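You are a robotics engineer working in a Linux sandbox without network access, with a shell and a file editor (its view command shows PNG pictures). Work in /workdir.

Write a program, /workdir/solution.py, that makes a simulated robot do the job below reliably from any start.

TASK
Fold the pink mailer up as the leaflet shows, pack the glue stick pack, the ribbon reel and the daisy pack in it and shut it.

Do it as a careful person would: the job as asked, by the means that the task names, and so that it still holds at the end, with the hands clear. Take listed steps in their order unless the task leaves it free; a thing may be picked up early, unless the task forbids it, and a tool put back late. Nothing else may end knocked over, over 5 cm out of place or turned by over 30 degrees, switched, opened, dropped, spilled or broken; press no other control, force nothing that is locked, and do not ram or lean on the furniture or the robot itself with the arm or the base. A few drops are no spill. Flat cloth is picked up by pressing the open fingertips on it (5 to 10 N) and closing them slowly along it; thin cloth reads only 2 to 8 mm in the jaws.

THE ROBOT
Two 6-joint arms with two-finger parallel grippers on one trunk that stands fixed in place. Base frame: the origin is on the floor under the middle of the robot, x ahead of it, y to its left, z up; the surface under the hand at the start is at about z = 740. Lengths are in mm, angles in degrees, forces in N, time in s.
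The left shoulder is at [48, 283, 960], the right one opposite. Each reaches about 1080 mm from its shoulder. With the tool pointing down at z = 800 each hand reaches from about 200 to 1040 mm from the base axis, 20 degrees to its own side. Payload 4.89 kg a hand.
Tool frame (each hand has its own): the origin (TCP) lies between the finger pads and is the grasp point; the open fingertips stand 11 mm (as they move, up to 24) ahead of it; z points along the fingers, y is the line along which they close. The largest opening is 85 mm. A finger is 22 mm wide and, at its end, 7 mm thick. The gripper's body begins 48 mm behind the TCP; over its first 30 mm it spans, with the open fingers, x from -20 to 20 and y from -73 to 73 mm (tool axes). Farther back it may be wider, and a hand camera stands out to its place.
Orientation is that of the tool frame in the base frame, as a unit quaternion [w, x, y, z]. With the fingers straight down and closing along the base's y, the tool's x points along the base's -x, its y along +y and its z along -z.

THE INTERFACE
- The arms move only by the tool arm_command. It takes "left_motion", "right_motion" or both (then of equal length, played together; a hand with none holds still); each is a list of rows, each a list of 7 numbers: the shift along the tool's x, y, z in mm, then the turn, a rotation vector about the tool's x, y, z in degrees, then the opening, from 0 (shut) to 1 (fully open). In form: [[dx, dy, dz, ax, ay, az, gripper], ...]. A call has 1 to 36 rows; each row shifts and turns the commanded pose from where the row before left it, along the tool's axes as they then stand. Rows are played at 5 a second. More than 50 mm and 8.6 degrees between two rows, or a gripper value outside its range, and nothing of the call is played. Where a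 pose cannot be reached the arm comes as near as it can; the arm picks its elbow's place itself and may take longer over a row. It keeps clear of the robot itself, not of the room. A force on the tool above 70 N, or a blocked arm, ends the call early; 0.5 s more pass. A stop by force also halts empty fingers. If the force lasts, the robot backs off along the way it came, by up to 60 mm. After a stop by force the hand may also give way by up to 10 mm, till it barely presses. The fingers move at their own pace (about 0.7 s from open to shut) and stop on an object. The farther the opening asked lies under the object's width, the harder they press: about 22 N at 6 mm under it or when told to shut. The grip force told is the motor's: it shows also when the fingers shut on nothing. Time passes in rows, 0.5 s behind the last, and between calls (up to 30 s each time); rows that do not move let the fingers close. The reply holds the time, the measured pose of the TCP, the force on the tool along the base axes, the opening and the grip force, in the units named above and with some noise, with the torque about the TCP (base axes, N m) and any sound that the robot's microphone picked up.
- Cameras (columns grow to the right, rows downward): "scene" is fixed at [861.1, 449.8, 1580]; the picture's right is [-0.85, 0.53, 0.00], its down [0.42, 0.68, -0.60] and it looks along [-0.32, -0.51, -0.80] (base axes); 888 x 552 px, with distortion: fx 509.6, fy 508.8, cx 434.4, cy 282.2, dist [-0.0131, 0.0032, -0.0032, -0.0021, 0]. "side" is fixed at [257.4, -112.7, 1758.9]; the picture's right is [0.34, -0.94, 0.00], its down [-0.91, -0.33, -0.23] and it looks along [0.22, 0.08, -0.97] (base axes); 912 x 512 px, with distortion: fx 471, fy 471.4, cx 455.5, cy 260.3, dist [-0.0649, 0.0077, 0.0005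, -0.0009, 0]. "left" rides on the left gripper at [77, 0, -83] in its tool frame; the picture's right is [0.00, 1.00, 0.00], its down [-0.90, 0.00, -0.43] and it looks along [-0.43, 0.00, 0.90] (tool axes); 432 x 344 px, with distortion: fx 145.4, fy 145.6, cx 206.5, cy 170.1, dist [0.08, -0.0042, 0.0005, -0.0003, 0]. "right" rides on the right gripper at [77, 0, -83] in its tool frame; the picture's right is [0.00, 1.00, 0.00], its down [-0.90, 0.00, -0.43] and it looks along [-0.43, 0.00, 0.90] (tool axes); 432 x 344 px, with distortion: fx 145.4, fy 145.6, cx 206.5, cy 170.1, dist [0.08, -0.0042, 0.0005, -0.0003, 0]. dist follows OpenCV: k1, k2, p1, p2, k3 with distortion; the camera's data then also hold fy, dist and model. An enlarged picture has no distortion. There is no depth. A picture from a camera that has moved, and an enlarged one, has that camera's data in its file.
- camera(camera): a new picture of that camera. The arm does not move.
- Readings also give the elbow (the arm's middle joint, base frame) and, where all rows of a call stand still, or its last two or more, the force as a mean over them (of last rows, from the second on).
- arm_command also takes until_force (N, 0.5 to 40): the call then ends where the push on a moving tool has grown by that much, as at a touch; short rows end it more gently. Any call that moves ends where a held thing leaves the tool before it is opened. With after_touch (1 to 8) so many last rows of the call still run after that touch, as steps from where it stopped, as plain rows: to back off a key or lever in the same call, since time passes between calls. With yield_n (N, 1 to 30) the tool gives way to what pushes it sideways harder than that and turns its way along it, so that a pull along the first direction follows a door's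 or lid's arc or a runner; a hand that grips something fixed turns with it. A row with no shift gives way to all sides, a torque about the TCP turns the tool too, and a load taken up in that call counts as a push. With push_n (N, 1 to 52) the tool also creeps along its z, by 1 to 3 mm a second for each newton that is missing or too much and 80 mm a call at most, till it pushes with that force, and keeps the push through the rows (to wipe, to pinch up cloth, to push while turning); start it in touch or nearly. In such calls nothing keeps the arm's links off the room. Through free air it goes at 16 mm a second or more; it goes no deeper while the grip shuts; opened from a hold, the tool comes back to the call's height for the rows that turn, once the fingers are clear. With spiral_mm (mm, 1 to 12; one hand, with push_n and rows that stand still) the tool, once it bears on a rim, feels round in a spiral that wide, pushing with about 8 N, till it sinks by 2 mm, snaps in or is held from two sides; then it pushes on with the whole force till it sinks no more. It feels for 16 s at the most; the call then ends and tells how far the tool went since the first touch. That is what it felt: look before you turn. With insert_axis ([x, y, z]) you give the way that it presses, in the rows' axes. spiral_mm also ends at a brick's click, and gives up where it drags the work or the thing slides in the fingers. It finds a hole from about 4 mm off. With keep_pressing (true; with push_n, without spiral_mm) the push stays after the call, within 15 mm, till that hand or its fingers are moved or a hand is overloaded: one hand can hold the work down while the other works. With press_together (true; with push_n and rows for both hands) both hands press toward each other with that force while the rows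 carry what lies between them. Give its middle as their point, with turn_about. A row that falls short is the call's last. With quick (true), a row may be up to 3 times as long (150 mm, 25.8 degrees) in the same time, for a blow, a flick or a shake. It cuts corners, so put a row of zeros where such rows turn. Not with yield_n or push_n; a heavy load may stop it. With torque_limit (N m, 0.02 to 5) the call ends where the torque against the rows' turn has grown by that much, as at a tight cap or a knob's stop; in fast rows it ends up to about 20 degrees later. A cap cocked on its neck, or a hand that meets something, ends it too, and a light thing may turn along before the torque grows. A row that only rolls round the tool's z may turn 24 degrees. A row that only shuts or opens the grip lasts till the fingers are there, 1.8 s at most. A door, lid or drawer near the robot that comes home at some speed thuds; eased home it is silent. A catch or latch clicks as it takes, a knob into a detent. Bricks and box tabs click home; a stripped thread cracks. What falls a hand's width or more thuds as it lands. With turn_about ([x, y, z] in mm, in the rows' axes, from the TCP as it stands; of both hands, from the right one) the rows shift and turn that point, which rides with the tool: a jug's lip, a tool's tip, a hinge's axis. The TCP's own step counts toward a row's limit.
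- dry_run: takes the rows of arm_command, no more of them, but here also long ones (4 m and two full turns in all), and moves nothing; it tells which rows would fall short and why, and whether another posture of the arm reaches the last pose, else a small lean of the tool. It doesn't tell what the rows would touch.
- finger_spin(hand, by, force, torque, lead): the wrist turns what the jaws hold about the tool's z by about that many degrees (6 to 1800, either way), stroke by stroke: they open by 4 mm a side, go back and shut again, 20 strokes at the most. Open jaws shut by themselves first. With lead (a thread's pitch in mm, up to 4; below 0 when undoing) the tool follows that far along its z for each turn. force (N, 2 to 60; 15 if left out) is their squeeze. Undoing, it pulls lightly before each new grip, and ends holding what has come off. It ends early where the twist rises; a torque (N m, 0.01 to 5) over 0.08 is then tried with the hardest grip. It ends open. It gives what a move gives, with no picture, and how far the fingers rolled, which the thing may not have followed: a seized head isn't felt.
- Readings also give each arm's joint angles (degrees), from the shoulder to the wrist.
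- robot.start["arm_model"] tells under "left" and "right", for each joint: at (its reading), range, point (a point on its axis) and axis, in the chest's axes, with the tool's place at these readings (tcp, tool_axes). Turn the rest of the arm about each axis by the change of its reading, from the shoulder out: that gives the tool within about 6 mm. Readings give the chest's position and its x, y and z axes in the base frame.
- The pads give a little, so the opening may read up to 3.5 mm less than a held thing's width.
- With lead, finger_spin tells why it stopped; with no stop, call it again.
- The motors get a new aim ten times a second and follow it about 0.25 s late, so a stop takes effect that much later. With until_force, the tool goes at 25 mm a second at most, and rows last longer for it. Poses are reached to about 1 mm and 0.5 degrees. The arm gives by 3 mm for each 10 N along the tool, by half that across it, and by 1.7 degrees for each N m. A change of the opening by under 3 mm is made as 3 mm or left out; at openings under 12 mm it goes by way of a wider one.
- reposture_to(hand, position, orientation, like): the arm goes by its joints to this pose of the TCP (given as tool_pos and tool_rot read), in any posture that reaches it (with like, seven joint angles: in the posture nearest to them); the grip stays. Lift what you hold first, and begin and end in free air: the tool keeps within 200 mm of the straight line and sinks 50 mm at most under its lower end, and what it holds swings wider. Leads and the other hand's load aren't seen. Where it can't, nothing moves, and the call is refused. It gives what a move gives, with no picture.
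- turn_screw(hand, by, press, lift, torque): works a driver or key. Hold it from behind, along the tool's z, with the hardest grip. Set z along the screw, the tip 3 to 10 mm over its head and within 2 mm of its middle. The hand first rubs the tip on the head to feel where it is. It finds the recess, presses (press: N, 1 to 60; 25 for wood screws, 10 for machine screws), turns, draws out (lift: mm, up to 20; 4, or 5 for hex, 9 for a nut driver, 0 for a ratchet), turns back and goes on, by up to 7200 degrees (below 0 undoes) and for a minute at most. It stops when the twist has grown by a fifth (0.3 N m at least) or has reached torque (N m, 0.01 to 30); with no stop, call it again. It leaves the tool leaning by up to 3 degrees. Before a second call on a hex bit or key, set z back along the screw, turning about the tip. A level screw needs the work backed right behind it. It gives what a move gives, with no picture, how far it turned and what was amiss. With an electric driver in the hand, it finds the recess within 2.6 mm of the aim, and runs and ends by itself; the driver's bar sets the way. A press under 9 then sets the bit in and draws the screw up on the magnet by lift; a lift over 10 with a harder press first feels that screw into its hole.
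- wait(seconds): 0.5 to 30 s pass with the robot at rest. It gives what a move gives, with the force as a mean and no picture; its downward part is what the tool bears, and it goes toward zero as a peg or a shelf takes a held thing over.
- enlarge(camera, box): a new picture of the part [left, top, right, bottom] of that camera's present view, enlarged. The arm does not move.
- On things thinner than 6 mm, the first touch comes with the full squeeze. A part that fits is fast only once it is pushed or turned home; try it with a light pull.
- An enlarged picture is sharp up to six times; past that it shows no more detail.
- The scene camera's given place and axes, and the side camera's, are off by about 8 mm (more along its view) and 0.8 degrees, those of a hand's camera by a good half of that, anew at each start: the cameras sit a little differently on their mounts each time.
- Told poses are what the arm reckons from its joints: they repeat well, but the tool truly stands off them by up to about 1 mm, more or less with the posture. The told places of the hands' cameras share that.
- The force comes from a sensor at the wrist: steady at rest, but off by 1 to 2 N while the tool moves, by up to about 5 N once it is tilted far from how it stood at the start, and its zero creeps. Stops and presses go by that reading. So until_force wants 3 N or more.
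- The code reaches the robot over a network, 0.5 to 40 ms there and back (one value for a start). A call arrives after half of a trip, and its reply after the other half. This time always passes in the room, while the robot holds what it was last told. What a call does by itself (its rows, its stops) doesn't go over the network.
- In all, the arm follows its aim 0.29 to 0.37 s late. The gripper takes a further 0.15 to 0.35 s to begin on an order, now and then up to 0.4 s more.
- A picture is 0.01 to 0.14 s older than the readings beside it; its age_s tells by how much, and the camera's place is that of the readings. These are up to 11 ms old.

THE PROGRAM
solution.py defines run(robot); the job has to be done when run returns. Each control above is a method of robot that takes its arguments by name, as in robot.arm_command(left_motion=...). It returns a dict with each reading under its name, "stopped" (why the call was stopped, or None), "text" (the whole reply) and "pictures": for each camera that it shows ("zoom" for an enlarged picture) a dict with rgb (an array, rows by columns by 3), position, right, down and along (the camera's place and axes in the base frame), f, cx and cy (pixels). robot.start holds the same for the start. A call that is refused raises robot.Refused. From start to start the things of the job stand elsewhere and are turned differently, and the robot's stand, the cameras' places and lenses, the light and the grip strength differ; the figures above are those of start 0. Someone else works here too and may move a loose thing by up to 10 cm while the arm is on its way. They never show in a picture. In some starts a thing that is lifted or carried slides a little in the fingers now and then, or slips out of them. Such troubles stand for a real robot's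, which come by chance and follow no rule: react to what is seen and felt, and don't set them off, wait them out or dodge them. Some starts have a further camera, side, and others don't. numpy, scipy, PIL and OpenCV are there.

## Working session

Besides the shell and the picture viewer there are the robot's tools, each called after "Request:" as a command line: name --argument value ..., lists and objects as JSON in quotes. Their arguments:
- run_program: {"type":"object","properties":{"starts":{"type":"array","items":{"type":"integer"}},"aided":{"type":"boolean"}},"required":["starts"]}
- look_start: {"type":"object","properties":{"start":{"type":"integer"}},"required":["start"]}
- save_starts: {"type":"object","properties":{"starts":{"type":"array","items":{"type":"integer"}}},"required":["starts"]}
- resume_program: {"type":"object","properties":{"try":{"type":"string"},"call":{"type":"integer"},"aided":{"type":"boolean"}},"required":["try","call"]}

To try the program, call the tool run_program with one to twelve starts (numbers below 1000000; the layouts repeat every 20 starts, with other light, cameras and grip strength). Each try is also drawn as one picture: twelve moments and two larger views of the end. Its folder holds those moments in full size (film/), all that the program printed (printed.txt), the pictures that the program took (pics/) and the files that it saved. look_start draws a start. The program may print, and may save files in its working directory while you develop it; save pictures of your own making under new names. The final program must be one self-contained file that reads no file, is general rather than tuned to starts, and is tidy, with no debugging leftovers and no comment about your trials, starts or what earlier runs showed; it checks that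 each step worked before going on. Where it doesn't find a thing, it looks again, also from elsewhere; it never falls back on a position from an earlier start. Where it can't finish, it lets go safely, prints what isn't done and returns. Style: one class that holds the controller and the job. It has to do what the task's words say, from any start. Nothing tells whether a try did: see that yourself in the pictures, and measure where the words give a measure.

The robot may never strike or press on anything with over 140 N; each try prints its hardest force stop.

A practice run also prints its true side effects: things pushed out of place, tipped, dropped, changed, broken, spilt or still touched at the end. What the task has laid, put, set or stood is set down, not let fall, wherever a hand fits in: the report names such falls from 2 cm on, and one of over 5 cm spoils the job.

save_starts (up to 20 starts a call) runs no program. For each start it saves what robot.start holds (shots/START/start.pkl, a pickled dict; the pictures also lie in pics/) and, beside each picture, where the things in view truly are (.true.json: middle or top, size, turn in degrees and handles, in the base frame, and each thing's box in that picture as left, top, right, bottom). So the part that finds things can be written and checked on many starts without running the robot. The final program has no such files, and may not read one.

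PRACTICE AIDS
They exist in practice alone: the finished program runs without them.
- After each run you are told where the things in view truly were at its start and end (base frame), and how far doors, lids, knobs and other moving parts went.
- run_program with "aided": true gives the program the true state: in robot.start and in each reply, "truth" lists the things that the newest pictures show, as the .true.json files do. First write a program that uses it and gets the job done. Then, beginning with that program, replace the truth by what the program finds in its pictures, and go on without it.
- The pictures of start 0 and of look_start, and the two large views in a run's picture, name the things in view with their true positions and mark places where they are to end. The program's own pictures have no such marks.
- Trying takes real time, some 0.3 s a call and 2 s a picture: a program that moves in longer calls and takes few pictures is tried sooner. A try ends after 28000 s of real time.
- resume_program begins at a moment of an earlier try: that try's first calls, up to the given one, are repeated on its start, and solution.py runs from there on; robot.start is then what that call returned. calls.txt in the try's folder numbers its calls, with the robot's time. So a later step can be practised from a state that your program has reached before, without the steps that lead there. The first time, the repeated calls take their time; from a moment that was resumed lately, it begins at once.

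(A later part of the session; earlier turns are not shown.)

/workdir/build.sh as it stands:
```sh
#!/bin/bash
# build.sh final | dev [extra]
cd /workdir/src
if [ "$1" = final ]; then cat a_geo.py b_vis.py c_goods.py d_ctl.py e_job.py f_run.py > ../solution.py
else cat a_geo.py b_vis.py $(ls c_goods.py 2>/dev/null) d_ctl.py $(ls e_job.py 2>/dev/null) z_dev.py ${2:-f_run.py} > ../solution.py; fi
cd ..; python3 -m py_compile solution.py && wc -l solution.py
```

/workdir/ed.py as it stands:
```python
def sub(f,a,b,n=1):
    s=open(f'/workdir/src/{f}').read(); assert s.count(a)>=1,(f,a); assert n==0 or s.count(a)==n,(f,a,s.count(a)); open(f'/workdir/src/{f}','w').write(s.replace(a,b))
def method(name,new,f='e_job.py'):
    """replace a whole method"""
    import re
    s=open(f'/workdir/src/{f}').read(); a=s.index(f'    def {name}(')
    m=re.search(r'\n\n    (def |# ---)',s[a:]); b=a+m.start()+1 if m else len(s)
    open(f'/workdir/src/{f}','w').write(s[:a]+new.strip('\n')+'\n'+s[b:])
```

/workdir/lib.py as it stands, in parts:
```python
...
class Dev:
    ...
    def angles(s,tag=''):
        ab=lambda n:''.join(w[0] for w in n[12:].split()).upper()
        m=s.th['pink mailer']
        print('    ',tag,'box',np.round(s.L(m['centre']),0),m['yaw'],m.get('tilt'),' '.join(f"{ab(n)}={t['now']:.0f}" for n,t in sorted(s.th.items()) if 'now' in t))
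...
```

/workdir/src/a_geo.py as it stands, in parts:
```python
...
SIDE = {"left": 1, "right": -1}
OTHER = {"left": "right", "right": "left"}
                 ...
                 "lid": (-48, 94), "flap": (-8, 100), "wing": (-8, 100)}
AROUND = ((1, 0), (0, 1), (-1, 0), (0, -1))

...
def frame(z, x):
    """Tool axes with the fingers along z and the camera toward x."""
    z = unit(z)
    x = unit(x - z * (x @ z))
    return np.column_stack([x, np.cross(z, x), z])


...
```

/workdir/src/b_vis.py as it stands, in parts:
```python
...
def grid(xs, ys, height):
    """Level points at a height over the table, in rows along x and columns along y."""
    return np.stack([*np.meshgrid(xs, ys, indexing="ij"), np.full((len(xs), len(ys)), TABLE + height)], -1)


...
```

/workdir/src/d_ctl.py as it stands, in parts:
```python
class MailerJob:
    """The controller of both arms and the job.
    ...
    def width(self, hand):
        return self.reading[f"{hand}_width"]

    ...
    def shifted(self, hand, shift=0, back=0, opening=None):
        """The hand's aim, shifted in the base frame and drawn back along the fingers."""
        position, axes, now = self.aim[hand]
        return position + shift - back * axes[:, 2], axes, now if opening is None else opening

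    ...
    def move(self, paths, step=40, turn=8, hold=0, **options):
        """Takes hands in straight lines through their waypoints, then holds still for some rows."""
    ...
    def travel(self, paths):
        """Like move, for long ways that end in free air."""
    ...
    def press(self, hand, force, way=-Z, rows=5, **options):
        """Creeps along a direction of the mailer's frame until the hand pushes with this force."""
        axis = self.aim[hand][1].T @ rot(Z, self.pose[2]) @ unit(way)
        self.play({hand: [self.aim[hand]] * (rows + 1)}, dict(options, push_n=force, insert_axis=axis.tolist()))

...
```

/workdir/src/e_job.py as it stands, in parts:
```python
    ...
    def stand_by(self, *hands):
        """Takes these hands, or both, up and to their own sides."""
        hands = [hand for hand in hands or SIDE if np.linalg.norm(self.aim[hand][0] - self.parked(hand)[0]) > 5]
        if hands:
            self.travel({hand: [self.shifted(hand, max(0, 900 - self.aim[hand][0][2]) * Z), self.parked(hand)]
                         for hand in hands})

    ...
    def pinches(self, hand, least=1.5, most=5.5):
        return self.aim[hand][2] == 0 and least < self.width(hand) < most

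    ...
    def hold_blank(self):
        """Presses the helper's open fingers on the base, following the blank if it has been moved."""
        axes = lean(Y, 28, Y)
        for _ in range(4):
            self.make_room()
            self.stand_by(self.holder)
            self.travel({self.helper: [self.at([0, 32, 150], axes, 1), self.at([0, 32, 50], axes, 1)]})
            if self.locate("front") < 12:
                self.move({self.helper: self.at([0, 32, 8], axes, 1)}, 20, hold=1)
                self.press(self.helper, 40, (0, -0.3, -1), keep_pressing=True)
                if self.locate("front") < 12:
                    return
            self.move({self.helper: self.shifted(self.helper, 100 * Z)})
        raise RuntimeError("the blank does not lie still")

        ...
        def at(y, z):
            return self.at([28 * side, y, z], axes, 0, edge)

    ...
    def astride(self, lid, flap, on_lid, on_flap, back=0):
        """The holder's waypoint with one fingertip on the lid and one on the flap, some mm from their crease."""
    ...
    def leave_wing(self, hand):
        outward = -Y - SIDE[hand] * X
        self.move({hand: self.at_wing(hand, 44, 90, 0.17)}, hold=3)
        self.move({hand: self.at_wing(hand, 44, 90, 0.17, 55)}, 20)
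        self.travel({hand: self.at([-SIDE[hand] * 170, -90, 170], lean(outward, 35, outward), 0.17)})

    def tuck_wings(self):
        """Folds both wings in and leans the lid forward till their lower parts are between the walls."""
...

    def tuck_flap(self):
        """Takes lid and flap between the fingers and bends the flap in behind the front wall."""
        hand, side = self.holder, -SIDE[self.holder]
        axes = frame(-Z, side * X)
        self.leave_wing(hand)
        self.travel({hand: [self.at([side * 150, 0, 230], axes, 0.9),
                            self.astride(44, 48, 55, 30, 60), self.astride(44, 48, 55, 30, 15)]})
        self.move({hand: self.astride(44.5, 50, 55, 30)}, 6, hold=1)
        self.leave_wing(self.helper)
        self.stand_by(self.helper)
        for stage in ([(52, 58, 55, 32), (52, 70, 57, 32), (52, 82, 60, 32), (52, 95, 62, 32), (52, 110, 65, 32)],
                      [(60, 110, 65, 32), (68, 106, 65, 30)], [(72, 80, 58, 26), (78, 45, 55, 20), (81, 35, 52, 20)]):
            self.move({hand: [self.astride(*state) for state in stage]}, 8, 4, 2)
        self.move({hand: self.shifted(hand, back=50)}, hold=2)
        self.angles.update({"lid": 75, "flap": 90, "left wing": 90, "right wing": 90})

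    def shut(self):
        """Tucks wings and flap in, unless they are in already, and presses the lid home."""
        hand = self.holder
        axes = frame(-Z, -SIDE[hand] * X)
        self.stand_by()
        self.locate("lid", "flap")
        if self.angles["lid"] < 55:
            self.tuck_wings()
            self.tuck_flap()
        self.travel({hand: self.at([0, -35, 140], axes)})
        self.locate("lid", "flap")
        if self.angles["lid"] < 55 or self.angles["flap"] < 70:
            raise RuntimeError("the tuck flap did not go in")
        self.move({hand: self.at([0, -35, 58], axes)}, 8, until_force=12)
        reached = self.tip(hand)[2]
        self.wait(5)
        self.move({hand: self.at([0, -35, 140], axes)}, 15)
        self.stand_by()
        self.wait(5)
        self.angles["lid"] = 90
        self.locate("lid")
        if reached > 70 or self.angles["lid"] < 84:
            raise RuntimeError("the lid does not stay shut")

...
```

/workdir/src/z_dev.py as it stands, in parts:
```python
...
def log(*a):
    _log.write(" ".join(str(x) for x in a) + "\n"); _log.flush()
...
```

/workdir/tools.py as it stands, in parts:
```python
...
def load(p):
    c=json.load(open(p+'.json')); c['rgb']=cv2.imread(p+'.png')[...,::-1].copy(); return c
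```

Request:
run_program --starts '[209,219,202,218]' --aided true

```text
start 209: the program ran to its end; ended at 590 s after 346 calls; force stops 1, the hardest at 70 N; side effects: none; picture: runs/046_start209/film.png
truly, at the start (base frame, mm): pink mailer middle [716.0, 30.0, 741.0], turned 99.0 degrees; glue stick pack middle [545.0, 285.0, 748.0], turned -11.0 degrees; pink mailer inside top [712.0, 30.0, 743.0], turned 99.0 degrees; ribbon reel middle [520.0, -181.0, 749.0], turned 65.0 degrees; daisy pack middle [711.0, -318.0, 749.0], turned -34.0 degrees; pink mailer right inner wall middle [685.0, 227.0, 741.0], turned to 0.0 degrees (shut 90.0, open 0.0); pink mailer right wall top middle [690.0, 193.0, 741.0], turned to 0.0 degrees (shut 90.0, open 0.0); pink mailer right back ear middle [612.0, 135.0, 741.0], turned to 0.0 degrees (shut 90.0, open 0.0); pink mailer right outer wall middle [696.0, 159.0, 741.0], turned to -0.0 degrees (shut 90.0, open 0.0); pink mailer left lid wing middle [561.0, -106.0, 741.0], turned to 0.0 degrees (shut 90.0, open 0.0); pink mailer right lid wing middle [526.0, 112.0, 741.0], turned to 0.0 degrees (shut 90.0, open 0.0); pink mailer left back ear middle [650.0, -102.0, 741.0], turned to 0.0 degrees (shut 90.0, open 0.0); pink mailer right front ear middle [783.0, 163.0, 741.0], turned to -0.0 degrees (shut 90.0, open 0.0); pink mailer tuck flap middle [462.0, -10.0, 741.0], turned to -0.0 degrees (shut 90.0, open 0.0); pink mailer lid middle [544.0, 3.0, 741.0], turned to -0.0 degrees (shut 90.0, open 0.0); pink mailer back wall middle [629.0, 17.0, 741.0], turned to -0.0 degrees (shut 90.0, open 0.0)
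truly, at the end (base frame, mm): pink mailer middle [593.0, -2.0, 741.0], turned -91.0 degrees; ribbon reel middle [587.0, 34.0, 768.0], turned 48.0 degrees; daisy pack middle [584.0, -34.0, 768.0], turned -1.0 degrees; pink mailer right front ear middle [559.0, -96.0, 772.0], turned to 89.5 degrees (shut 90.0, open 0.0); pink mailer right lid wing middle [588.0, -90.0, 819.0], turned to 88.1 degrees (shut 90.0, open 0.0); pink mailer right wall top middle [591.0, -97.0, 805.0], turned to 88.3 degrees (shut 90.0, open 0.0); pink mailer tuck flap middle [534.0, -1.0, 861.0], turned to 56.5 degrees (shut 90.0, open 0.0); pink mailer left lid wing middle [592.0, 86.0, 819.0], turned to 88.1 degrees (shut 90.0, open 0.0); pink mailer right outer wall middle [591.0, -100.0, 773.0], turned to 89.6 degrees (shut 90.0, open 0.0); pink mailer right inner wall middle [591.0, -93.0, 774.0], turned to 91.1 degrees (shut 90.0, open 0.0); pink mailer left wall top middle [595.0, 93.0, 805.0], turned to 87.8 degrees (shut 90.0, open 0.0); pink mailer front wall middle [536.0, -1.0, 773.0], turned to 89.5 degrees (shut 90.0, open 0.0); pink mailer left outer wall middle [595.0, 97.0, 773.0], turned to 89.6 degrees (shut 90.0, open 0.0); pink mailer left inner wall middle [595.0, 89.0, 774.0], turned to 91.5 degrees (shut 90.0, open 0.0); pink mailer lid middle [604.0, -2.0, 838.0], turned to 51.6 degrees (shut 90.0, open 0.0); pink mailer back wall middle [649.0, -3.0, 773.0], turned to 91.2 degrees (shut 90.0, open 0.0)
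truly, parts that move: pink mailer right inner wall turns from 90 (shut) to 0 (open) degrees: 0 at the start, 0 to 109.3 on the way, 91.1 at the end; pink mailer right wall top turns from 90 (shut) to 0 (open) degrees: 0 at the start, 0 to 97.6 on the way, 88.3 at the end; pink mailer right back ear turns from 90 (shut) to 0 (open) degrees: 0 at the start, -56.2 to 160.3 on the way, 89.5 at the end; pink mailer right outer wall turns from 90 (shut) to 0 (open) degrees: -0 at the start, -0 to 90.4 on the way, 89.6 at the end; pink mailer left lid wing turns from 90 (shut) to 0 (open) degrees: 0 at the start, -4.2 to 94.3 on the way, 88.1 at the end; pink mailer right lid wing turns from 90 (shut) to 0 (open) degrees: 0 at the start, 0 to 97.1 on the way, 88.1 at the end; pink mailer left back ear turns from 90 (shut) to 0 (open) degrees: 0 at the start, -56.2 to 157.4 on the way, 89.5 at the end; pink mailer right front ear turns from 90 (shut) to 0 (open) degrees: -0 at the start, -0 to 161 on the way, 89.5 at the end
Trouble: stopped in row 4 (right hand): the force on the tool passed its limit at 70 N (the readings are from after the stop); the commanded pose is now the measured one
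Trouble: the tuck flap did not go in
Trouble: stopped in row 17 (left hand): the arm was blocked (arm near the other arm); the commanded pose is now the measured one
Trouble while withdrawing: left hand out of reach, approached as far as the arm can
Trouble while withdrawing: left hand out of reach, approached as far as the arm can
Trouble: stopped in row 17 (left hand): the arm was blocked (arm near the other arm); the commanded pose is now the measured one
Trouble while withdrawing: left hand out of reach, approached as far as the arm can
Trouble while withdrawing: right hand out of reach, approached as far as the arm can
Stopped: three attempts failed. Not done: shutting the lid.

start 219: the program ran to its end; ended at 594 s after 317 calls; force stops 0; side effects: none; picture: runs/046_start219/film.png
truly, at the start (base frame, mm): pink mailer middle [677.0, 47.0, 741.0], turned -72.0 degrees; glue stick pack middle [687.0, 349.0, 748.0], turned 138.0 degrees; pink mailer inside top [681.0, 48.0, 743.0], turned -72.0 degrees; ribbon reel middle [729.0, -264.0, 749.0], turned 59.0 degrees; daisy pack middle [937.0, -144.0, 749.0], turned 165.0 degrees; pink mailer left inner wall middle [614.0, 236.0, 741.0], turned to 0.0 degrees (shut 90.0, open 0.0); pink mailer left back ear middle [721.0, 188.0, 741.0], turned to 0.0 degrees (shut 90.0, open 0.0); pink mailer left lid wing middle [808.0, 206.0, 741.0], turned to 0.0 degrees (shut 90.0, open 0.0); pink mailer left wall top middle [625.0, 203.0, 741.0], turned to 0.0 degrees (shut 90.0, open 0.0); pink mailer left outer wall middle [636.0, 170.0, 741.0], turned to -0.0 degrees (shut 90.0, open 0.0); pink mailer right front ear middle [632.0, -95.0, 741.0], turned to -0.0 degrees (shut 90.0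, open 0.0); pink mailer left front ear middle [557.0, 133.0, 741.0], turned to -0.0 degrees (shut 90.0, open 0.0); pink mailer lid middle [842.0, 102.0, 741.0], turned to -0.0 degrees (shut 90.0, open 0.0); pink mailer back wall middle [760.0, 74.0, 741.0], turned to -0.0 degrees (shut 90.0, open 0.0); pink mailer right inner wall middle [740.0, -142.0, 741.0], turned to 0.0 degrees (shut 90.0, open 0.0); pink mailer right wall top middle [729.0, -110.0, 741.0], turned to 0.0 degrees (shut 90.0, open 0.0)
truly, at the end (base frame, mm): pink mailer middle [604.0, -3.0, 741.0], turned -91.0 degrees; glue stick pack middle [597.0, -2.0, 751.0], turned 90.0 degrees; ribbon reel middle [596.0, 29.0, 768.0], turned 45.0 degrees; daisy pack middle [596.0, -37.0, 768.0], turned 180.0 degrees; pink mailer right lid wing middle [601.0, -91.0, 821.0], turned to 88.1 degrees (shut 90.0, open 0.0); pink mailer right wall top middle [603.0, -98.0, 805.0], turned to 83.8 degrees (shut 90.0, open 0.0); pink mailer left lid wing middle [603.0, 85.0, 821.0], turned to 88.1 degrees (shut 90.0, open 0.0); pink mailer left wall top middle [605.0, 92.0, 805.0], turned to 87.7 degrees (shut 90.0, open 0.0); pink mailer right outer wall middle [603.0, -102.0, 773.0], turned to 89.6 degrees (shut 90.0, open 0.0); pink mailer left outer wall middle [605.0, 96.0, 773.0], turned to 89.6 degrees (shut 90.0, open 0.0); pink mailer right inner wall middle [603.0, -94.0, 774.0], turned to 95.5 degrees (shut 90.0, open 0.0); pink mailer left inner wall middle [605.0, 88.0, 774.0], turned to 91.7 degrees (shut 90.0, open 0.0); pink mailer tuck flap middle [548.0, -2.0, 864.0], turned to 58.0 degrees (shut 90.0, open 0.0); pink mailer lid middle [617.0, -3.0, 839.0], turned to 50.1 degrees (shut 90.0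, open 0.0)
truly, parts that move: pink mailer left inner wall turns from 90 (shut) to 0 (open) degrees: 0 at the start, 0 to 109.9 on the way, 91.7 at the end; pink mailer left back ear turns from 90 (shut) to 0 (open) degrees: 0 at the start, -56 to 160.6 on the way, 89.5 at the end; pink mailer left lid wing turns from 90 (shut) to 0 (open) degrees: 0 at the start, -0.2 to 95.6 on the way, 88.1 at the end; pink mailer left wall top turns from 90 (shut) to 0 (open) degrees: 0 at the start, 0 to 98.2 on the way, 87.7 at the end; pink mailer left outer wall turns from 90 (shut) to 0 (open) degrees: -0 at the start, -0.9 to 90.4 on the way, 89.6 at the end; pink mailer right front ear turns from 90 (shut) to 0 (open) degrees: -0 at the start, -0 to 161.8 on the way, 89.5 at the end; pink mailer left front ear turns from 90 (shut) to 0 (open) degrees: -0 at the start, -0 to 163.9 on the way, 89.5 at the end; pink mailer lid turns from 90 (shut) to 0 (open) degrees: -0 at the start, -49.5 to 75.2 on the way, 50.1 at the end
Trouble: the tuck flap did not go in
Trouble: stopped in row 17 (left hand): the arm was blocked (arm near the other arm); the commanded pose is now the measured one
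Trouble while withdrawing: left hand out of reach, approached as far as the arm can
Trouble: stopped in row 17 (left hand): the arm was blocked (arm near the other arm); the commanded pose is now the measured one
Trouble while withdrawing: right hand out of reach, approached as far as the arm can
Stopped: three attempts failed. Not done: shutting the lid.

start 202: the program ran to its end; ended at 563 s after 313 calls; force stops 0; side effects: none; picture: runs/046_start202/film.png
truly, at the start (base frame, mm): pink mailer middle [546.0, 34.0, 741.0], turned -175.0 degrees; glue stick pack middle [509.0, 313.0, 748.0], turned 180.0 degrees; pink mailer inside top [546.0, 30.0, 743.0], turned -175.0 degrees; ribbon reel middle [421.0, -427.0, 749.0], turned 80.0 degrees; daisy pack middle [619.0, -376.0, 749.0], turned 85.0 degrees; pink mailer left front ear middle [657.0, 132.0, 741.0], turned to -0.0 degrees (shut 90.0, open 0.0); pink mailer tuck flap middle [570.0, -222.0, 741.0], turned to -0.0 degrees (shut 90.0, open 0.0); pink mailer front wall middle [538.0, 122.0, 741.0], turned to 0.0 degrees (shut 90.0, open 0.0); pink mailer left lid wing middle [672.0, -130.0, 741.0], turned to 0.0 degrees (shut 90.0, open 0.0); pink mailer left outer wall middle [675.0, 46.0, 741.0], turned to -0.0 degrees (shut 90.0, open 0.0); pink mailer lid middle [562.0, -140.0, 741.0], turned to -0.0 degrees (shut 90.0, open 0.0); pink mailer left wall top middle [710.0, 50.0, 741.0], turned to 0.0 degrees (shut 90.0, open 0.0); pink mailer left inner wall middle [744.0, 53.0, 741.0], turned to 0.0 degrees (shut 90.0, open 0.0); pink mailer right front ear middle [419.0, 109.0, 741.0], turned to -0.0 degrees (shut 90.0, open 0.0); pink mailer right lid wing middle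 [452.0, -150.0, 741.0], turned to 0.0 degrees (shut 90.0, open 0.0); pink mailer left back ear middle [673.0, -41.0, 741.0], turned to 0.0 degrees (shut 90.0, open 0.0)
truly, at the end (base frame, mm): pink mailer middle [594.0, 3.0, 741.0], turned -91.0 degrees; ribbon reel middle [591.0, 39.0, 768.0], turned 78.0 degrees; daisy pack middle [587.0, -29.0, 768.0], turned 88.0 degrees; pink mailer left lid wing middle [593.0, 90.0, 820.0], turned to 88.1 degrees (shut 90.0, open 0.0); pink mailer right lid wing middle [590.0, -85.0, 820.0], turned to 88.1 degrees (shut 90.0, open 0.0); pink mailer left wall top middle [595.0, 98.0, 805.0], turned to 84.9 degrees (shut 90.0, open 0.0); pink mailer right wall top middle [592.0, -93.0, 805.0], turned to 87.9 degrees (shut 90.0, open 0.0); pink mailer left outer wall middle [595.0, 101.0, 773.0], turned to 89.6 degrees (shut 90.0, open 0.0); pink mailer right outer wall middle [592.0, -96.0, 773.0], turned to 89.6 degrees (shut 90.0, open 0.0); pink mailer left inner wall middle [595.0, 94.0, 774.0], turned to 94.4 degrees (shut 90.0, open 0.0); pink mailer tuck flap middle [536.0, 3.0, 864.0], turned to 56.4 degrees (shut 90.0, open 0.0); pink mailer lid middle [606.0, 2.0, 839.0], turned to 50.5 degrees (shut 90.0, open 0.0); pink mailer front wall middle [537.0, 3.0, 773.0], turned to 89.5 degrees (shut 90.0, open 0.0)
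truly, parts that move: pink mailer left front ear turns from 90 (shut) to 0 (open) degrees: -0 at the start, -0 to 162.5 on the way, 89.5 at the end; pink mailer tuck flap turns from 90 (shut) to 0 (open) degrees: -0 at the start, -5.5 to 110.2 on the way, 56.4 at the end; pink mailer front wall turns from 90 (shut) to 0 (open) degrees: 0 at the start, 0 to 90.2 on the way, 89.5 at the end; pink mailer left lid wing turns from 90 (shut) to 0 (open) degrees: 0 at the start, -4.2 to 93.4 on the way, 88.1 at the end; pink mailer left outer wall turns from 90 (shut) to 0 (open) degrees: -0 at the start, -0 to 90.4 on the way, 89.6 at the end; pink mailer lid turns from 90 (shut) to 0 (open) degrees: -0 at the start, -50.2 to 75.7 on the way, 50.5 at the end; pink mailer left wall top turns from 90 (shut) to 0 (open) degrees: 0 at the start, 0 to 99.6 on the way, 84.9 at the end; pink mailer left inner wall turns from 90 (shut) to 0 (open) degrees: 0 at the start, 0 to 109.8 on the way, 94.4 at the end
Trouble: the tuck flap did not go in
Trouble: the tuck flap did not go in
Trouble: the tuck flap did not go in
Stopped: three attempts failed. Not done: shutting the lid.

start 218: the program ran to its end; ended at 586 s after 326 calls; force stops 0; side effects: none; picture: runs/046_start218/film.png
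truly, at the start (base frame, mm): pink mailer middle [673.0, 109.0, 741.0], turned 24.0 degrees; glue stick pack middle [554.0, 516.0, 748.0], turned -17.0 degrees; pink mailer inside top [671.0, 113.0, 743.0], turned 24.0 degrees; ribbon reel middle [574.0, -320.0, 749.0], turned -141.0 degrees; daisy pack middle [609.0, -175.0, 749.0], turned 130.0 degrees; pink mailer tuck flap middle [568.0, 344.0, 741.0], turned to -0.0 degrees (shut 90.0, open 0.0); pink mailer left lid wing middle [501.0, 223.0, 741.0], turned to 0.0 degrees (shut 90.0, open 0.0); pink mailer lid middle [601.0, 268.0, 741.0], turned to -0.0 degrees (shut 90.0, open 0.0); pink mailer left back ear middle [528.0, 139.0, 741.0], turned to 0.0 degrees (shut 90.0, open 0.0); pink mailer back wall middle [637.0, 189.0, 741.0], turned to -0.0 degrees (shut 90.0, open 0.0); pink mailer right lid wing middle [702.0, 314.0, 741.0], turned to 0.0 degrees (shut 90.0, open 0.0); pink mailer left front ear middle [599.0, -19.0, 741.0], turned to -0.0 degrees (shut 90.0, open 0.0); pink mailer right back ear middle [747.0, 237.0, 741.0], turned to 0.0 degrees (shut 90.0, open 0.0); pink mailer left outer wall middle [554.0, 56.0, 741.0], turned to -0.0 degrees (shut 90.0, open 0.0); pink mailer front wall middle [708.0, 29.0, 741.0], turned to 0.0 degrees (shut 90.0, open 0.0); pink mailer left wall top middle [522.0, 42.0, 741.0], turned to -0.0 degrees (shut 90.0, open 0.0)
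truly, at the end (base frame, mm): pink mailer middle [592.0, 1.0, 741.0], turned -90.0 degrees; ribbon reel middle [585.0, 37.0, 768.0], turned -154.0 degrees; daisy pack middle [585.0, -32.0, 768.0], turned 90.0 degrees; pink mailer left lid wing middle [590.0, 89.0, 819.0], turned to 88.1 degrees (shut 90.0, open 0.0); pink mailer right lid wing middle [589.0, -86.0, 819.0], turned to 88.1 degrees (shut 90.0, open 0.0); pink mailer left wall top middle [593.0, 96.0, 805.0], turned to 86.1 degrees (shut 90.0, open 0.0); pink mailer right wall top middle [592.0, -94.0, 805.0], turned to 87.3 degrees (shut 90.0, open 0.0); pink mailer left outer wall middle [593.0, 100.0, 773.0], turned to 89.6 degrees (shut 90.0, open 0.0); pink mailer right outer wall middle [592.0, -97.0, 773.0], turned to 89.6 degrees (shut 90.0, open 0.0); pink mailer tuck flap middle [534.0, 1.0, 861.0], turned to 56.8 degrees (shut 90.0, open 0.0); pink mailer lid middle [604.0, 1.0, 838.0], turned to 51.6 degrees (shut 90.0, open 0.0); pink mailer front wall middle [536.0, 1.0, 773.0], turned to 90.1 degrees (shut 90.0, open 0.0)
truly, parts that move: pink mailer tuck flap turns from 90 (shut) to 0 (open) degrees: -0 at the start, -4.8 to 110.9 on the way, 56.8 at the end; pink mailer left lid wing turns from 90 (shut) to 0 (open) degrees: 0 at the start, 0 to 96.7 on the way, 88.1 at the end; pink mailer lid turns from 90 (shut) to 0 (open) degrees: -0 at the start, -50.7 to 76.7 on the way, 51.6 at the end; pink mailer left back ear turns from 90 (shut) to 0 (open) degrees: 0 at the start, -56.5 to 158.3 on the way, 89.6 at the end; pink mailer back wall turns from 90 (shut) to 0 (open) degrees: -0 at the start, -0.2 to 155.4 on the way, 91.2 at the end; pink mailer right lid wing turns from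 90 (shut) to 0 (open) degrees: 0 at the start, -4.6 to 94.3 on the way, 88.1 at the end; pink mailer left front ear turns from 90 (shut) to 0 (open) degrees: -0 at the start, -0 to 164.4 on the way, 89.5 at the end; pink mailer right back ear turns from 90 (shut) to 0 (open) degrees: 0 at the start, -56.5 to 160.4 on the way, 89.5 at the end
Trouble: the tuck flap did not go in
Trouble: the tuck flap did not go in
Trouble: the tuck flap did not go in
Stopped: three attempts failed. Not done: shutting the lid.
```

```bash
cd /workdir; for d in runs/044* runs/046_start202 runs/046_start209; do echo == $d; awk '/tuck_wings:/{f=1} f' $d/log.txt | head -24 | cut -c1-170; done; grep -B6 -A4 "passed its limit" runs/046_start209/log.txt | cut -c1-200 | head -16; grep END runs/046*/log.txt
```

```text
== runs/044_start214
  LOC tuck_wings:1158 moved 0.2 pose [575.6  -4.  -93.4] agree 592 0.96 {'lid': -20, 'flap': 53}  box -1,0,1,0d 1s
[247] tuck_wings:1161 |l -156,104,197 w50.8 |r 156,103,197 w51.2 box -1,0,1,0d
[248] tuck_wings:1162 |l -125,79,127 w50.8 |r 125,79,128 w51.2 box -1,0,1,0d
[249] tuck_wings:1163 |l -124,79,128 F-3,-1,2 w3.2 |r 124,78,128 w2.8 box -2,-3,2,0d L=-20 LLW=0
[250] tuck_wings:1166 |l -83,25,136 F1,-0,4 w2.8 |r 83,25,134 w3.2 box 2,1,2,2d L=-6 LLW=94 RLW=98
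[251] tuck_wings:1168 |l -87,-17,90 F3,-2,6 e3 w2.8 |r 86,-17,87 w2.8 box 2,2,3,0d,t1 L=43 LLW=90 RLW=92
[252] leave_wing:1148 |l -87,-17,87 F1,-3,-0 w14.8 box -0,3,3,-1d,t1 LLW=88
[253] leave_wing:1149 |l -87,-68,108 F2,-3,-0 w14.8 box -0,3,3,-1d,t1
[254] leave_wing:1150 |l -170,-90,170 w14.8 box -0,3,3,-1d,t1 BW=91
[255] shut:1178 |l -0,-8,137 w80.0 box -0,4,3,-1d,t1
[256] shut:1180 |l -0,-14,124 F-3,2,3 w80.5 box -0,3,2,-1d,t1
[257] leave_wing:1148 |r 86,-18,87 w14.8 box -1,0,1,-1d L=40 RLW=88
[258] leave_wing:1149 |r 86,-68,107 w14.8 box 0,-2,1,-1d TF=58
[259] leave_wing:1150 |r 170,-91,169 w14.8 box 0,-2,1,-1d
[260] stand_by:815 |r 412,-104,236 e2 box 0,-2,1,-1d
[261] shut:1185 |l 0,-10,99 F-1,0,6 w65.2 box -0,2,1,0d L=48 TF=106
[262] shut:1185 |l -0,-16,81 F-0,1,6 w66.0 box -0,2,1,0d L=63
[263] shut:1185 |l -0,-34,76 F-1,3,5 w70.0 box -0,-10,1,-1d L=74 TF=101
[264] shut:1186 |l 0,-36,124 w69.5 box -0,-11,1,-1d
[265] press_lid:1193 |l 0,-36,139 box -0,-11,1,-1d
  LOC press_lid:1194 moved 14.2 pose [564.   -4.5 -94.8] agree 770 0.98 {'lid': 79}  box -2,1,1,1d 1s
     * {'stopped in row 11 (left hand)': "the force on the tool changed by as much as was asked; the commanded pose now lies on the row's line, as far along as the tool g
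[270] press_lid:1197 |l -1,-35,62 box -2,1,1,1d L=91 TF=88
[272] press_lid:1200 |l 0,-35,140 box -2,1,1,1d
== runs/046_start202
[242] tuck_wings:1191 |l -156,107,195 w51.3 |r 158,108,195 w51.3 box -1,2,1,1d
[243] tuck_wings:1192 |l -124,80,127 w51.3 |r 124,81,127 w51.3 box -1,2,1,1d
[244] tuck_wings:1193 |l -124,80,128 w2.7 |r 124,81,127 w2.7 box -1,-1,2,1d L=-21 LLW=-1
[245] tuck_wings:1196 |l -84,26,136 w2.7 |r 83,27,135 w3.2 box 3,1,2,2d L=-7 LLW=93 RLW=98
[246] tuck_wings:1198 |l -87,-17,90 F1,-1,4 e3 w2.7 |r 86,-16,88 F4,-1,4 w3.2 box 3,3,3,1d,t1 L=43 LLW=89 RLW=93
[247] leave_wing:1180 |l -87,-17,88 F1,-4,-1 w14.9 box -1,5,3,-0d,t1 L=41 RLW=91
[248] leave_wing:1181 |l -88,-68,108 F1,-2,-2 w14.9 box -1,5,3,-0d,t1
[249] leave_wing:1182 |l -170,-90,171 w14.9 box -1,5,3,-0d,t1
[250] tuck_flap:1207 |l -0,-7,138 w79.7 box -1,6,3,-0d,t1
[251] tuck_flap:1209 |l 0,-14,125 F-1,2,3 w80.5 box -1,5,2,-0d,t1
[252] leave_wing:1180 |r 86,-16,88 w14.9 box -1,3,1,-0d RLW=88
[253] leave_wing:1181 |r 86,-67,108 w14.9 box -1,3,1,-0d
[254] leave_wing:1182 |r 169,-90,171 w14.9 box -1,3,1,-0d
[255] stand_by:831 |r 375,-142,238 box -1,3,1,-0d
[256] tuck_flap:1214 |l 1,-10,99 F0,-2,5 w65.1 box -0,6,1,-0d L=51 TF=98
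[257] tuck_flap:1214 |l 0,-16,81 F1,1,4 w66.4 box -0,8,1,-0d L=65 TF=94
[258] tuck_flap:1214 |l -0,-34,76 F-2,1,4 w70.7 box -1,-2,1,-0d L=76 TF=56
[259] tuck_flap:1215 |l 0,-36,124 w69.9 box -1,-3,1,-0d L=50
[260] shut:1227 |l -0,-35,140 box -1,-3,1,-0d
  LOC shut:1228 moved 6.4 pose [591.2   1.7 -91.2] agree 593 0.98 {'lid': 56, 'flap': 54}  box -1,3,1,0d 2s
PRINT Trouble: the tuck flap did not go in
[265] let_go:1254 |l -0,-30,140 w25.9 |r 376,-134,239 w25.9 box -1,3,1,0d
[266] let_go:1255 |l -0,-29,210 w25.9 |r 376,-134,239 w25.9 box -1,3,1,0d
[267] stand_by:831 |l -366,-147,238 box -1,3,1,0d
== runs/046_start209
[283] tuck_wings:1191 |l -156,114,192 w50.7 |r 156,114,194 w51.2 box -0,0,1,1d
[284] tuck_wings:1192 |l -124,84,126 w50.7 |r 124,84,126 w51.2 box -0,0,1,1d
[285] tuck_wings:1193 |l -124,84,126 w2.9 |r 124,85,126 w2.9 box -1,0,2,0d LLW=0
[286] tuck_wings:1196 |l -83,26,135 w2.9 |r 83,26,134 w3.1 box 2,1,1,1d BW=91 L=-6 LLW=94 RLW=97
[287] tuck_wings:1198 |l -86,-16,89 F-2,-2,5 w2.9 |r 86,-17,87 F-3,1,3 w2.9 box 2,1,3,1d,t1 L=43 LLW=90 RLW=92
[288] leave_wing:1180 |l -87,-17,87 F-2,-3,1 w14.8 box 1,4,2,0d,t1 LLW=88
[289] leave_wing:1181 |l -87,-67,108 F-2,-3,1 w14.8 box 1,4,2,0d,t1
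[290] leave_wing:1182 |l -170,-90,170 w14.8 box 1,4,2,0d,t1
[291] tuck_flap:1207 |l -0,-7,138 w80.3 box 1,5,3,0d,t1
[292] tuck_flap:1209 |l -0,-14,125 F-0,2,3 w80.9 box 1,3,2,0d
[293] leave_wing:1180 |r 87,-16,87 w14.8 box -0,1,1,1d L=41 RLW=88
[294] leave_wing:1181 |r 87,-68,107 F-2,3,2 w14.8 box -0,1,1,1d
[295] leave_wing:1182 |r 170,-90,169 w14.8 box -0,1,1,1d
[296] stand_by:831 |r 372,-141,237 box -0,1,1,1d
[297] tuck_flap:1214 |l 1,-10,99 F1,-1,5 e2 w63.7 box 1,5,1,0d L=52 TF=100
[298] tuck_flap:1214 |l 1,-17,82 F1,-0,5 e2 w67.6 box -0,7,1,0d L=66 TF=92
[299] tuck_flap:1214 |l 0,-35,76 F-0,1,4 w70.5 box -0,-4,1,0d L=77 TF=56
[300] tuck_flap:1215 |l -0,-36,125 w69.9 box -0,-5,1,0d L=52
[301] shut:1227 |l -0,-36,140 box -0,-5,1,0d
  LOC shut:1228 moved 6.9 pose [592.1  -3.9 -91.7] agree 545 0.99 {'lid': 55, 'flap': 55}  box -2,1,1,1d 1s
PRINT Trouble: the tuck flap did not go in
[306] let_go:1254 |l -2,-30,140 w26.0 |r 372,-132,237 w26.0 box -2,1,1,1d
[307] let_go:1255 |l -1,-30,211 w26.0 |r 372,-131,237 w26.0 box -2,1,1,1d
[308] stand_by:831 |l -371,-152,238 e2 box -2,1,1,1d
[36] set_down:739 |r -267,273,8 w52.0 box 1,0,1,1d
[37] set_down:742 |r -267,273,9 w57.7 box 1,0,1,1d
[38] set_down:744 |r -268,273,98 w57.7 box 1,0,1,1d
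[39] hold_blank:855 |r -1,31,50 w85.3 box 1,0,1,1d
  LOC hold_blank:856 moved 0.3 pose [716.3  29.7  98.4] agree 763 1.00 {'front': 1}  box 0,0,1,1d 1s
[44] hold_blank:857 |r 0,32,8 w85.3 box 0,0,1,1d
     * {'stopped in row 4 (right hand)': 'the force on the tool passed its limit at 70 N (the readings are from after the stop)'}
[45] hold_blank:858 |r 0,29,7 F-1,4,13 w85.5 box 1,-2,1,1d
PRINT Trouble: stopped in row 4 (right hand): the force on the tool passed its limit at 70 N (the readings are from after the stop); the commanded pose is now the measured one
[46] let_go:1254 |l 377,214,238 w26.0 |r 0,29,7 F-0,-1,4 w85.3 box 1,-2,1,1d
[47] let_go:1255 |l 377,214,238 w26.0 |r 0,62,68 w85.3 box 1,-2,1,1d
[48] stand_by:831 |r -357,322,237 box 1,-2,1,1d
[49] look_around:617 |l 108,44,249 w85.3 |r -150,82,250 w85.3 box 1,-2,1,1d
runs/046_start202/log.txt:END t 563.4 real 1062
runs/046_start209/log.txt:END t 590.1 real 1152
runs/046_start218/log.txt:END t 585.7 real 1101
runs/046_start219/log.txt:END t 594.3 real 1127
```

```bash
cd /workdir && grep -B4 -A7 "arm was blocked (arm near" runs/046_start219/log.txt | cut -c1-200 | head -24; grep -E "click|seat_wall:.*e1|press_tops" runs/046*/log.txt | cut -c10-150; grep -hE "LOC" runs/046*/log.txt | awk '{for(i=1;i<=NF;i++) if($i=="agree") print $(i+2), $(i+1), $2}' | sort | head -8; grep -E "~.*\]" runs/046_start202/log.txt | tail -12; ls *.py src
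```

```text
[285] look_around:620 |l -173,7,330 w85.1 |r 167,13,329 w84.8 box 0,2,1,0d
  LOC attempt:1270 moved 3.8 pose [603.5  -4.4 -90.4] agree 1733 1.00 {'lid': 55, 'flap': 52, 'left wing': 100, 'right wing': 75}  box -1,0,1,-1d 2s
[290] stand_by:831 |l -373,-157,238 |r 367,-151,238 box -1,0,1,-1d
  LOC shut:1223 moved 1.8 pose [601.8  -4.5 -90.5] agree 923 1.00 {'lid': 55, 'flap': 56}  box -2,2,1,-1d 1s
     * {'stopped in row 17 (left hand)': 'the arm was blocked (arm near the other arm)'}
[295] tuck_wings:1191 |l -118,-102,104 w51.2 |r 118,-100,102 F6,1,-2 w50.8 box -2,2,1,-1d
PRINT Trouble: stopped in row 17 (left hand): the arm was blocked (arm near the other arm); the commanded pose is now the measured one
[296] let_go:1254 |l -118,-102,104 w51.2 |r 118,-99,103 F6,1,-1 w50.8 box -2,2,1,-1d
     * {'left hand out of reach, approached as far as the arm can': "row 1 (row 1: the arm would meet the robot's body; short by 3.0 mm and 0.0 degrees)", 'right hand out of reach, approached as far a
[297] let_go:1255 |l -119,-116,108 w51.2 |r 119,-113,107 F6,1,-1 w50.8 box -2,2,1,-1d
PRINT Trouble while withdrawing: left hand out of reach, approached as far as the arm can
[298] stand_by:831 |l -375,-155,238 |r 367,-149,237 box -2,2,1,-1d
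[299] look_around:617 |l -134,59,307 w84.8 |r 126,62,308 w85.1 box -2,2,1,-1d
[304] look_around:620 |l -175,9,329 w84.8 |r 166,11,329 w85.1 box -2,2,1,-1d
  LOC attempt:1270 moved 1.8 pose [603.6  -4.4 -90.4] agree 1722 0.99 {'lid': 55, 'flap': 53, 'left wing': 100, 'right wing': 74}  box -1,0,1,-1d 3s
[309] stand_by:831 |l -374,-156,239 |r 367,-152,238 box -1,0,1,-1d
  LOC shut:1223 moved 1.8 pose [601.8  -4.5 -90.4] agree 949 1.00 {'lid': 55, 'flap': 56}  box -2,2,1,-1d 1s
     * {'stopped in row 17 (left hand)': 'the arm was blocked (arm near the other arm)'}
[314] tuck_wings:1191 |l -115,-100,101 w51.2 |r 116,-101,101 F5,1,-1 w51.2 box -2,2,1,-1d
PRINT Trouble: stopped in row 17 (left hand): the arm was blocked (arm near the other arm); the commanded pose is now the measured one
[315] let_go:1254 |l -116,-100,102 w51.2 |r 116,-100,101 F6,1,-1 w51.2 box -2,2,1,-1d
     * {'right hand out of reach, approached as far as the arm can': "row 1 (row 1: the arm would meet the robot's body; short by 3.0 mm and 0.0 degrees)"}
[316] let_go:1255 |l -117,-116,107 w51.2 |r 116,-114,105 F6,1,-1 w51.2 box -2,2,1,-1d
PRINT Trouble while withdrawing: right hand out of reach, approached as far as the arm can
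start202/log.txt:     * {'heard': 'click, click'}
start202/log.txt:[123] seat_wall:1079 |r 96,-3,13 F4,-6,27 e11 w9.2 box 0,1,1,-0d RIW=98 RWT=82
start202/log.txt:     * {'heard': 'click, click'}
start202/log.txt:[155] press_tops:1093 |l -95,-5,85 |r 95,-5,85 box 2,-0,1,0d
start202/log.txt:[156] press_tops:1094 |l -94,-5,65 F-1,-5,18 e8 |r 94,-5,66 F0,-4,19 e9 box 2,-0,1,0d LIW=95 LWT=85 RIW=92 RWT=88
start202/log.txt:[157] press_tops:1095 |l -95,-5,110 |r 95,-5,110 box 2,-0,1,0d
start209/log.txt:[157] seat_wall:1079 |r 95,-5,15 F5,-8,33 e13 w9.1 box 0,-0,2,0d RIW=107 RWT=73
start209/log.txt:[161] press_tops:1093 |r 95,-6,85 box 2,-0,1,0d
start209/log.txt:     * {'heard': 'click, click'}
start209/log.txt:[162] press_tops:1094 |r 94,-5,64 F-1,-6,20 e8 box 2,-0,1,0d BW=88 RIW=90 RWT=90
start209/log.txt:[163] press_tops:1095 |r 95,-5,110 box 2,-0,2,0d
start209/log.txt:     * {'heard': 'click, click'}
start209/log.txt:[187] seat_wall:1079 |l -94,-5,15 F0,-7,31 e13 w9.1 box 1,-0,2,0d LIW=98
start209/log.txt:[196] press_tops:1093 |l -95,-5,85 |r 94,-5,85 box 0,-2,1,1d
start209/log.txt:[197] press_tops:1094 |l -95,-5,66 F0,-4,21 e9 |r 94,-6,65 F-0,-4,19 e8 box 0,-2,1,1d LIW=91 LWT=89
start209/log.txt:[198] press_tops:1095 |l -95,-6,110 |r 95,-5,110 box 0,-2,1,1d
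start218/log.txt:     * {'heard': 'click, click'}
start218/log.txt:[136] seat_wall:1079 |l -95,-4,12 F-2,-6,24 e11 w9.1 box 0,-1,2,-0d LIW=99 LWT=81
start218/log.txt:     * {'heard': 'click, click'}
start218/log.txt:[159] seat_wall:1079 |r 94,-4,13 F2,-6,25 e11 w9.6 box -1,-1,2,-0d,t1 RIW=98 RWT=82
start218/log.txt:[168] press_tops:1093 |l -95,-5,85 |r 95,-5,86 box 2,-0,1,-0d
start218/log.txt:[169] press_tops:1094 |l -94,-5,66 F0,-6,22 e9 |r 94,-5,66 F-1,-3,19 e9 box 2,-0,1,-0d LIW=93 LWT=86 RIW=91 RWT=89
start218/log.txt:[170] press_tops:1095 |l -95,-5,110 |r 94,-5,110 box 2,-0,1,-0d
start219/log.txt:     * {'heard': 'click, click'}
start219/log.txt:[136] seat_wall:1079 |l -96,-3,12 F-6,-3,22 e10 w9.2 box -1,0,2,-0d LIW=100 LWT=80
start219/log.txt:[158] seat_wall:1079 |r 95,-4,15 F1,-8,29 e13 w9.6 box -1,0,3,-0d,t1 RIW=101 RWT=80
start219/log.txt:     * {'heard': 'click, click'}
start219/log.txt:[167] press_tops:1093 |l -95,-5,85 |r 95,-5,85 box -1,0,1,-0d
start219/log.txt:[168] press_tops:1094 |l -94,-5,65 F0,-6,18 e8 |r 95,-5,65 F0,-4,16 e8 box -1,0,1,-0d LIW=92 LWT=88 RIW=96 RWT=84
start219/log.txt:[169] press_tops:1095 |l -95,-4,110 |r 96,-5,110 box -1,0,1,-0d
0.90 393 flatten_tops:1125
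0.92 454 check_front_grip:928
0.92 496 check_front_grip:928
0.95 646 check_front_grip:928
0.96 531 crease_flap:1139
0.96 592 shut:1228
0.96 596 shut:1228
0.96 620 shut:1228
     ~ glue stick pack [592.0, 224.0, 778.0] 0
     ~ glue stick pack [599.0, 5.0, 798.0] 0
     ~ glue stick pack [599.0, 6.0, 778.0] 0
     ~ glue stick pack [598.0, 6.0, 758.0] 0
     ~ ribbon reel [421.0, -423.0, 779.0] 0
     ~ ribbon reel [584.0, -217.0, 780.0] 0
     ~ ribbon reel [596.0, 37.0, 799.0] 0
     ~ ribbon reel [596.0, 37.0, 768.0] 0
     ~ daisy pack [695.0, -360.0, 778.0] 0
     ~ daisy pack [586.0, -218.0, 779.0] 0
     ~ daisy pack [596.0, -30.0, 798.0] 0
     ~ daisy pack [596.0, -31.0, 768.0] 0
arms.py
dry.py
dry2.py
dry3.py
ed.py
exp.py
lib.py
model.py
mont.py
old_solution_exp.py
old_steps.py
solution.py
steps.py
t1.py
tools.py
vt.py

src:
a_geo.py
b_vis.py
c_goods.py
d_ctl.py
e_job.py
f_run.py
x_collect.py
z_dev.py
```

```bash
cd /workdir && python3 - <<'E'
exec(open('/workdir/ed.py').read())
method('tuck_flap','''
    def tuck_flap(self):
        """Takes lid and flap between the fingers and bends the flap in behind the front wall."""
        hand, side = self.holder, -SIDE[self.holder]
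        lid, flap = max(44, self.angles["lid"] - 4), self.angles["flap"] - 6
        if self.pinches(hand):
            self.leave_wing(hand)
        self.travel({hand: [self.at([side * 150, 0, 230], frame(-Z, side * X), 0.9),
                            self.astride(lid, flap, 55, 30, 60), self.astride(lid, flap, 55, 30, 15)]})
        self.move({hand: self.astride(lid + 0.5, flap + 2, 55, 30)}, 6, hold=1)
        if self.pinches(self.helper):
            self.leave_wing(self.helper)
        self.stand_by(self.helper)
        for stage in TUCK:
            self.move({hand: [self.astride(*state) for state in stage]}, 8, 4, 2)
        self.move({hand: self.shifted(hand, back=50)}, hold=2)
        self.angles.update({"lid": 75, "flap": 90, "left wing": 90, "right wing": 90})
''')
sub('e_job.py','''        if self.angles["lid"] < 55:
            self.tuck_wings()
            self.tuck_flap()
''','''        if self.angles["lid"] < 36:
            self.tuck_wings()
        if self.angles["lid"] < 62 or self.angles["flap"] < 70:
            self.tuck_flap()
''')
sub('e_job.py','''        if self.angles["lid"] < 55 or self.angles["flap"] < 70:
            raise''','''        if self.angles["lid"] < 62 or self.angles["flap"] < 70:
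            raise''')
sub('e_job.py','''                self.press(self.helper, 40, (0, -0.3, -1), keep_pressing=True)
''','''                for force in (15, 40):
                    self.press(self.helper, force, (0, -0.3, -1), keep_pressing=True)
''')
sub('a_geo.py','AROUND =','''TUCK = ([(52, 58, 55, 32), (52, 70, 57, 32), (52, 82, 60, 32), (52, 95, 62, 32), (52, 110, 65, 32), (52, 125, 65, 32)],
        [(60, 125, 65, 32), (68, 120, 65, 30)], [(72, 80, 58, 26), (78, 45, 55, 20), (81, 35, 52, 20)])
AROUND =''')
E
cat > mkres.py <<'E'
"""mkres.py run call 'code': a dev build that resumes with the state known at that call"""
import sys,pickle,glob,subprocess,re,numpy as np
d=glob.glob(f'/workdir/runs/{sys.argv[1]}')[0]; n=int(sys.argv[2]); S=pickle.load(open(d+'/shots.pkl','rb'))
s=[x for x in S if x['n']>n]; s=s[0] if s else S[-1]; E={x['name']:x['error'].tolist() for x in S}
L=open(d+'/log.txt').read(); m=re.search(r'SURVEY \[(.*?)\] (\S+) (\S+)',L); yaw=float(m.group(1).split()[2])
holder='right' if abs((yaw+180)%360-180)<90 else 'left'
G={k:[*v['centre'][:2],v['yaw']] for k,v in s['truth'].items() if k in('glue stick pack','ribbon reel','daisy pack')}
code=f'''

def run(robot):
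    j = MailerJob(robot)
    j.errors = {{k: np.array(v) for k, v in {E}.items()}}
    j.pose = np.array({s['pose'].tolist()}); j.angles = { {k:float(v) for k,v in s['angles'].items()} }
    j.near, j.far = {m.group(2)}, {m.group(3)}; j.holder = "{holder}"; j.helper = OTHER[j.holder]
    j.goods = {{k: np.array(v, float) for k, v in {G}.items()}}
    j.free = grid(np.arange(j.near+75,j.far-60,15),np.arange(-515,600,15),0).reshape(-1,3)[:,:2]
    for h in SIDE:
        if j.width(h) < 11: j.aim[h] = (*j.aim[h][:2], 0.0)
'''+''.join('    '+l+'\n' for l in sys.argv[3].split('\n'))
open('/workdir/src/x_res.py','w').write(code); subprocess.run(['/workdir/build.sh','dev','x_res.py'])
E
grep -B3 "tuck_wings:1191" runs/046_start202/log.txt | cut -c1-150| head -5; python3 mkres.py 046_start202 237 '
global TUCK
TUCK = [[s] for st in TUCK for s in st]
j.attempt(j.shut, "lid", "flap")'
```

```text
[236] pack:793 |r 200,-60,176 w45.1 box -1,2,1,1d
[237] stand_by:831 |r 375,-141,238 box -1,2,1,1d
  LOC shut:1223 moved 0.1 pose [597.    1.9 -90.8] agree 717 0.98 {'lid': -21, 'flap': 60}  box -1,2,1,1d 1s
[242] tuck_wings:1191 |l -156,107,195 w51.3 |r 158,108,195 w51.3 box -1,2,1,1d
1391 solution.py
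```

Request:
resume_program --try "046_start202" --call 237 --aided true

```text
start 202: the program ran to its end; ended at 526 s after 44 calls; force stops 0; side effects: none; picture: runs/047_start202/film.png
truly, at the start (base frame, mm): pink mailer middle [546.0, 34.0, 741.0], turned -175.0 degrees; glue stick pack middle [509.0, 313.0, 748.0], turned 180.0 degrees; pink mailer inside top [546.0, 30.0, 743.0], turned -175.0 degrees; ribbon reel middle [421.0, -427.0, 749.0], turned 80.0 degrees; daisy pack middle [619.0, -376.0, 749.0], turned 85.0 degrees; pink mailer left front ear middle [657.0, 132.0, 741.0], turned to -0.0 degrees (shut 90.0, open 0.0); pink mailer tuck flap middle [570.0, -222.0, 741.0], turned to -0.0 degrees (shut 90.0, open 0.0); pink mailer front wall middle [538.0, 122.0, 741.0], turned to 0.0 degrees (shut 90.0, open 0.0); pink mailer left lid wing middle [672.0, -130.0, 741.0], turned to 0.0 degrees (shut 90.0, open 0.0); pink mailer left outer wall middle [675.0, 46.0, 741.0], turned to -0.0 degrees (shut 90.0, open 0.0); pink mailer lid middle [562.0, -140.0, 741.0], turned to -0.0 degrees (shut 90.0, open 0.0); pink mailer left wall top middle [710.0, 50.0, 741.0], turned to 0.0 degrees (shut 90.0, open 0.0); pink mailer left inner wall middle [744.0, 53.0, 741.0], turned to 0.0 degrees (shut 90.0, open 0.0); pink mailer right front ear middle [419.0, 109.0, 741.0], turned to -0.0 degrees (shut 90.0, open 0.0); pink mailer right lid wing middle [452.0, -150.0, 741.0], turned to 0.0 degrees (shut 90.0, open 0.0); pink mailer left back ear middle [673.0, -41.0, 741.0], turned to 0.0 degrees (shut 90.0, open 0.0)
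truly, at the end (base frame, mm): pink mailer left wall top middle [593.0, 98.0, 805.0], turned to 84.9 degrees (shut 90.0, open 0.0); pink mailer right wall top middle [593.0, -93.0, 805.0], turned to 87.8 degrees (shut 90.0, open 0.0); pink mailer left outer wall middle [593.0, 101.0, 773.0], turned to 89.6 degrees (shut 90.0, open 0.0); pink mailer right outer wall middle [593.0, -96.0, 773.0], turned to 89.6 degrees (shut 90.0, open 0.0); pink mailer left inner wall middle [593.0, 94.0, 774.0], turned to 94.4 degrees (shut 90.0, open 0.0); pink mailer left lid wing middle [594.0, 90.0, 779.0], turned to 89.0 degrees (shut 90.0, open 0.0); pink mailer right inner wall middle [593.0, -89.0, 774.0], turned to 91.5 degrees (shut 90.0, open 0.0); pink mailer right lid wing middle [594.0, -85.0, 779.0], turned to 89.0 degrees (shut 90.0, open 0.0); pink mailer front wall middle [536.0, 3.0, 773.0], turned to 89.2 degrees (shut 90.0, open 0.0); pink mailer lid middle [594.0, 3.0, 802.0], turned to 91.2 degrees (shut 90.0, open 0.0)
truly, parts that move: pink mailer left front ear turns from 90 (shut) to 0 (open) degrees: -0 at the start, -0 to 162.5 on the way, 89.5 at the end; pink mailer tuck flap turns from 90 (shut) to 0 (open) degrees: -0 at the start, -5.5 to 110.8 on the way, 88.4 at the end; pink mailer front wall turns from 90 (shut) to 0 (open) degrees: 0 at the start, 0 to 90.2 on the way, 89.2 at the end; pink mailer left lid wing turns from 90 (shut) to 0 (open) degrees: 0 at the start, -4.2 to 93.9 on the way, 89 at the end; pink mailer left outer wall turns from 90 (shut) to 0 (open) degrees: -0 at the start, -0 to 90.4 on the way, 89.6 at the end; pink mailer lid turns from 90 (shut) to 0 (open) degrees: -0 at the start, -50.2 to 91.2 on the way, 91.2 at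 the end; pink mailer left wall top turns from 90 (shut) to 0 (open) degrees: 0 at the start, 0 to 99.6 on the way, 84.9 at the end; pink mailer left inner wall turns from 90 (shut) to 0 (open) degrees: 0 at the start, 0 to 109.8 on the way, 94.4 at the end
```

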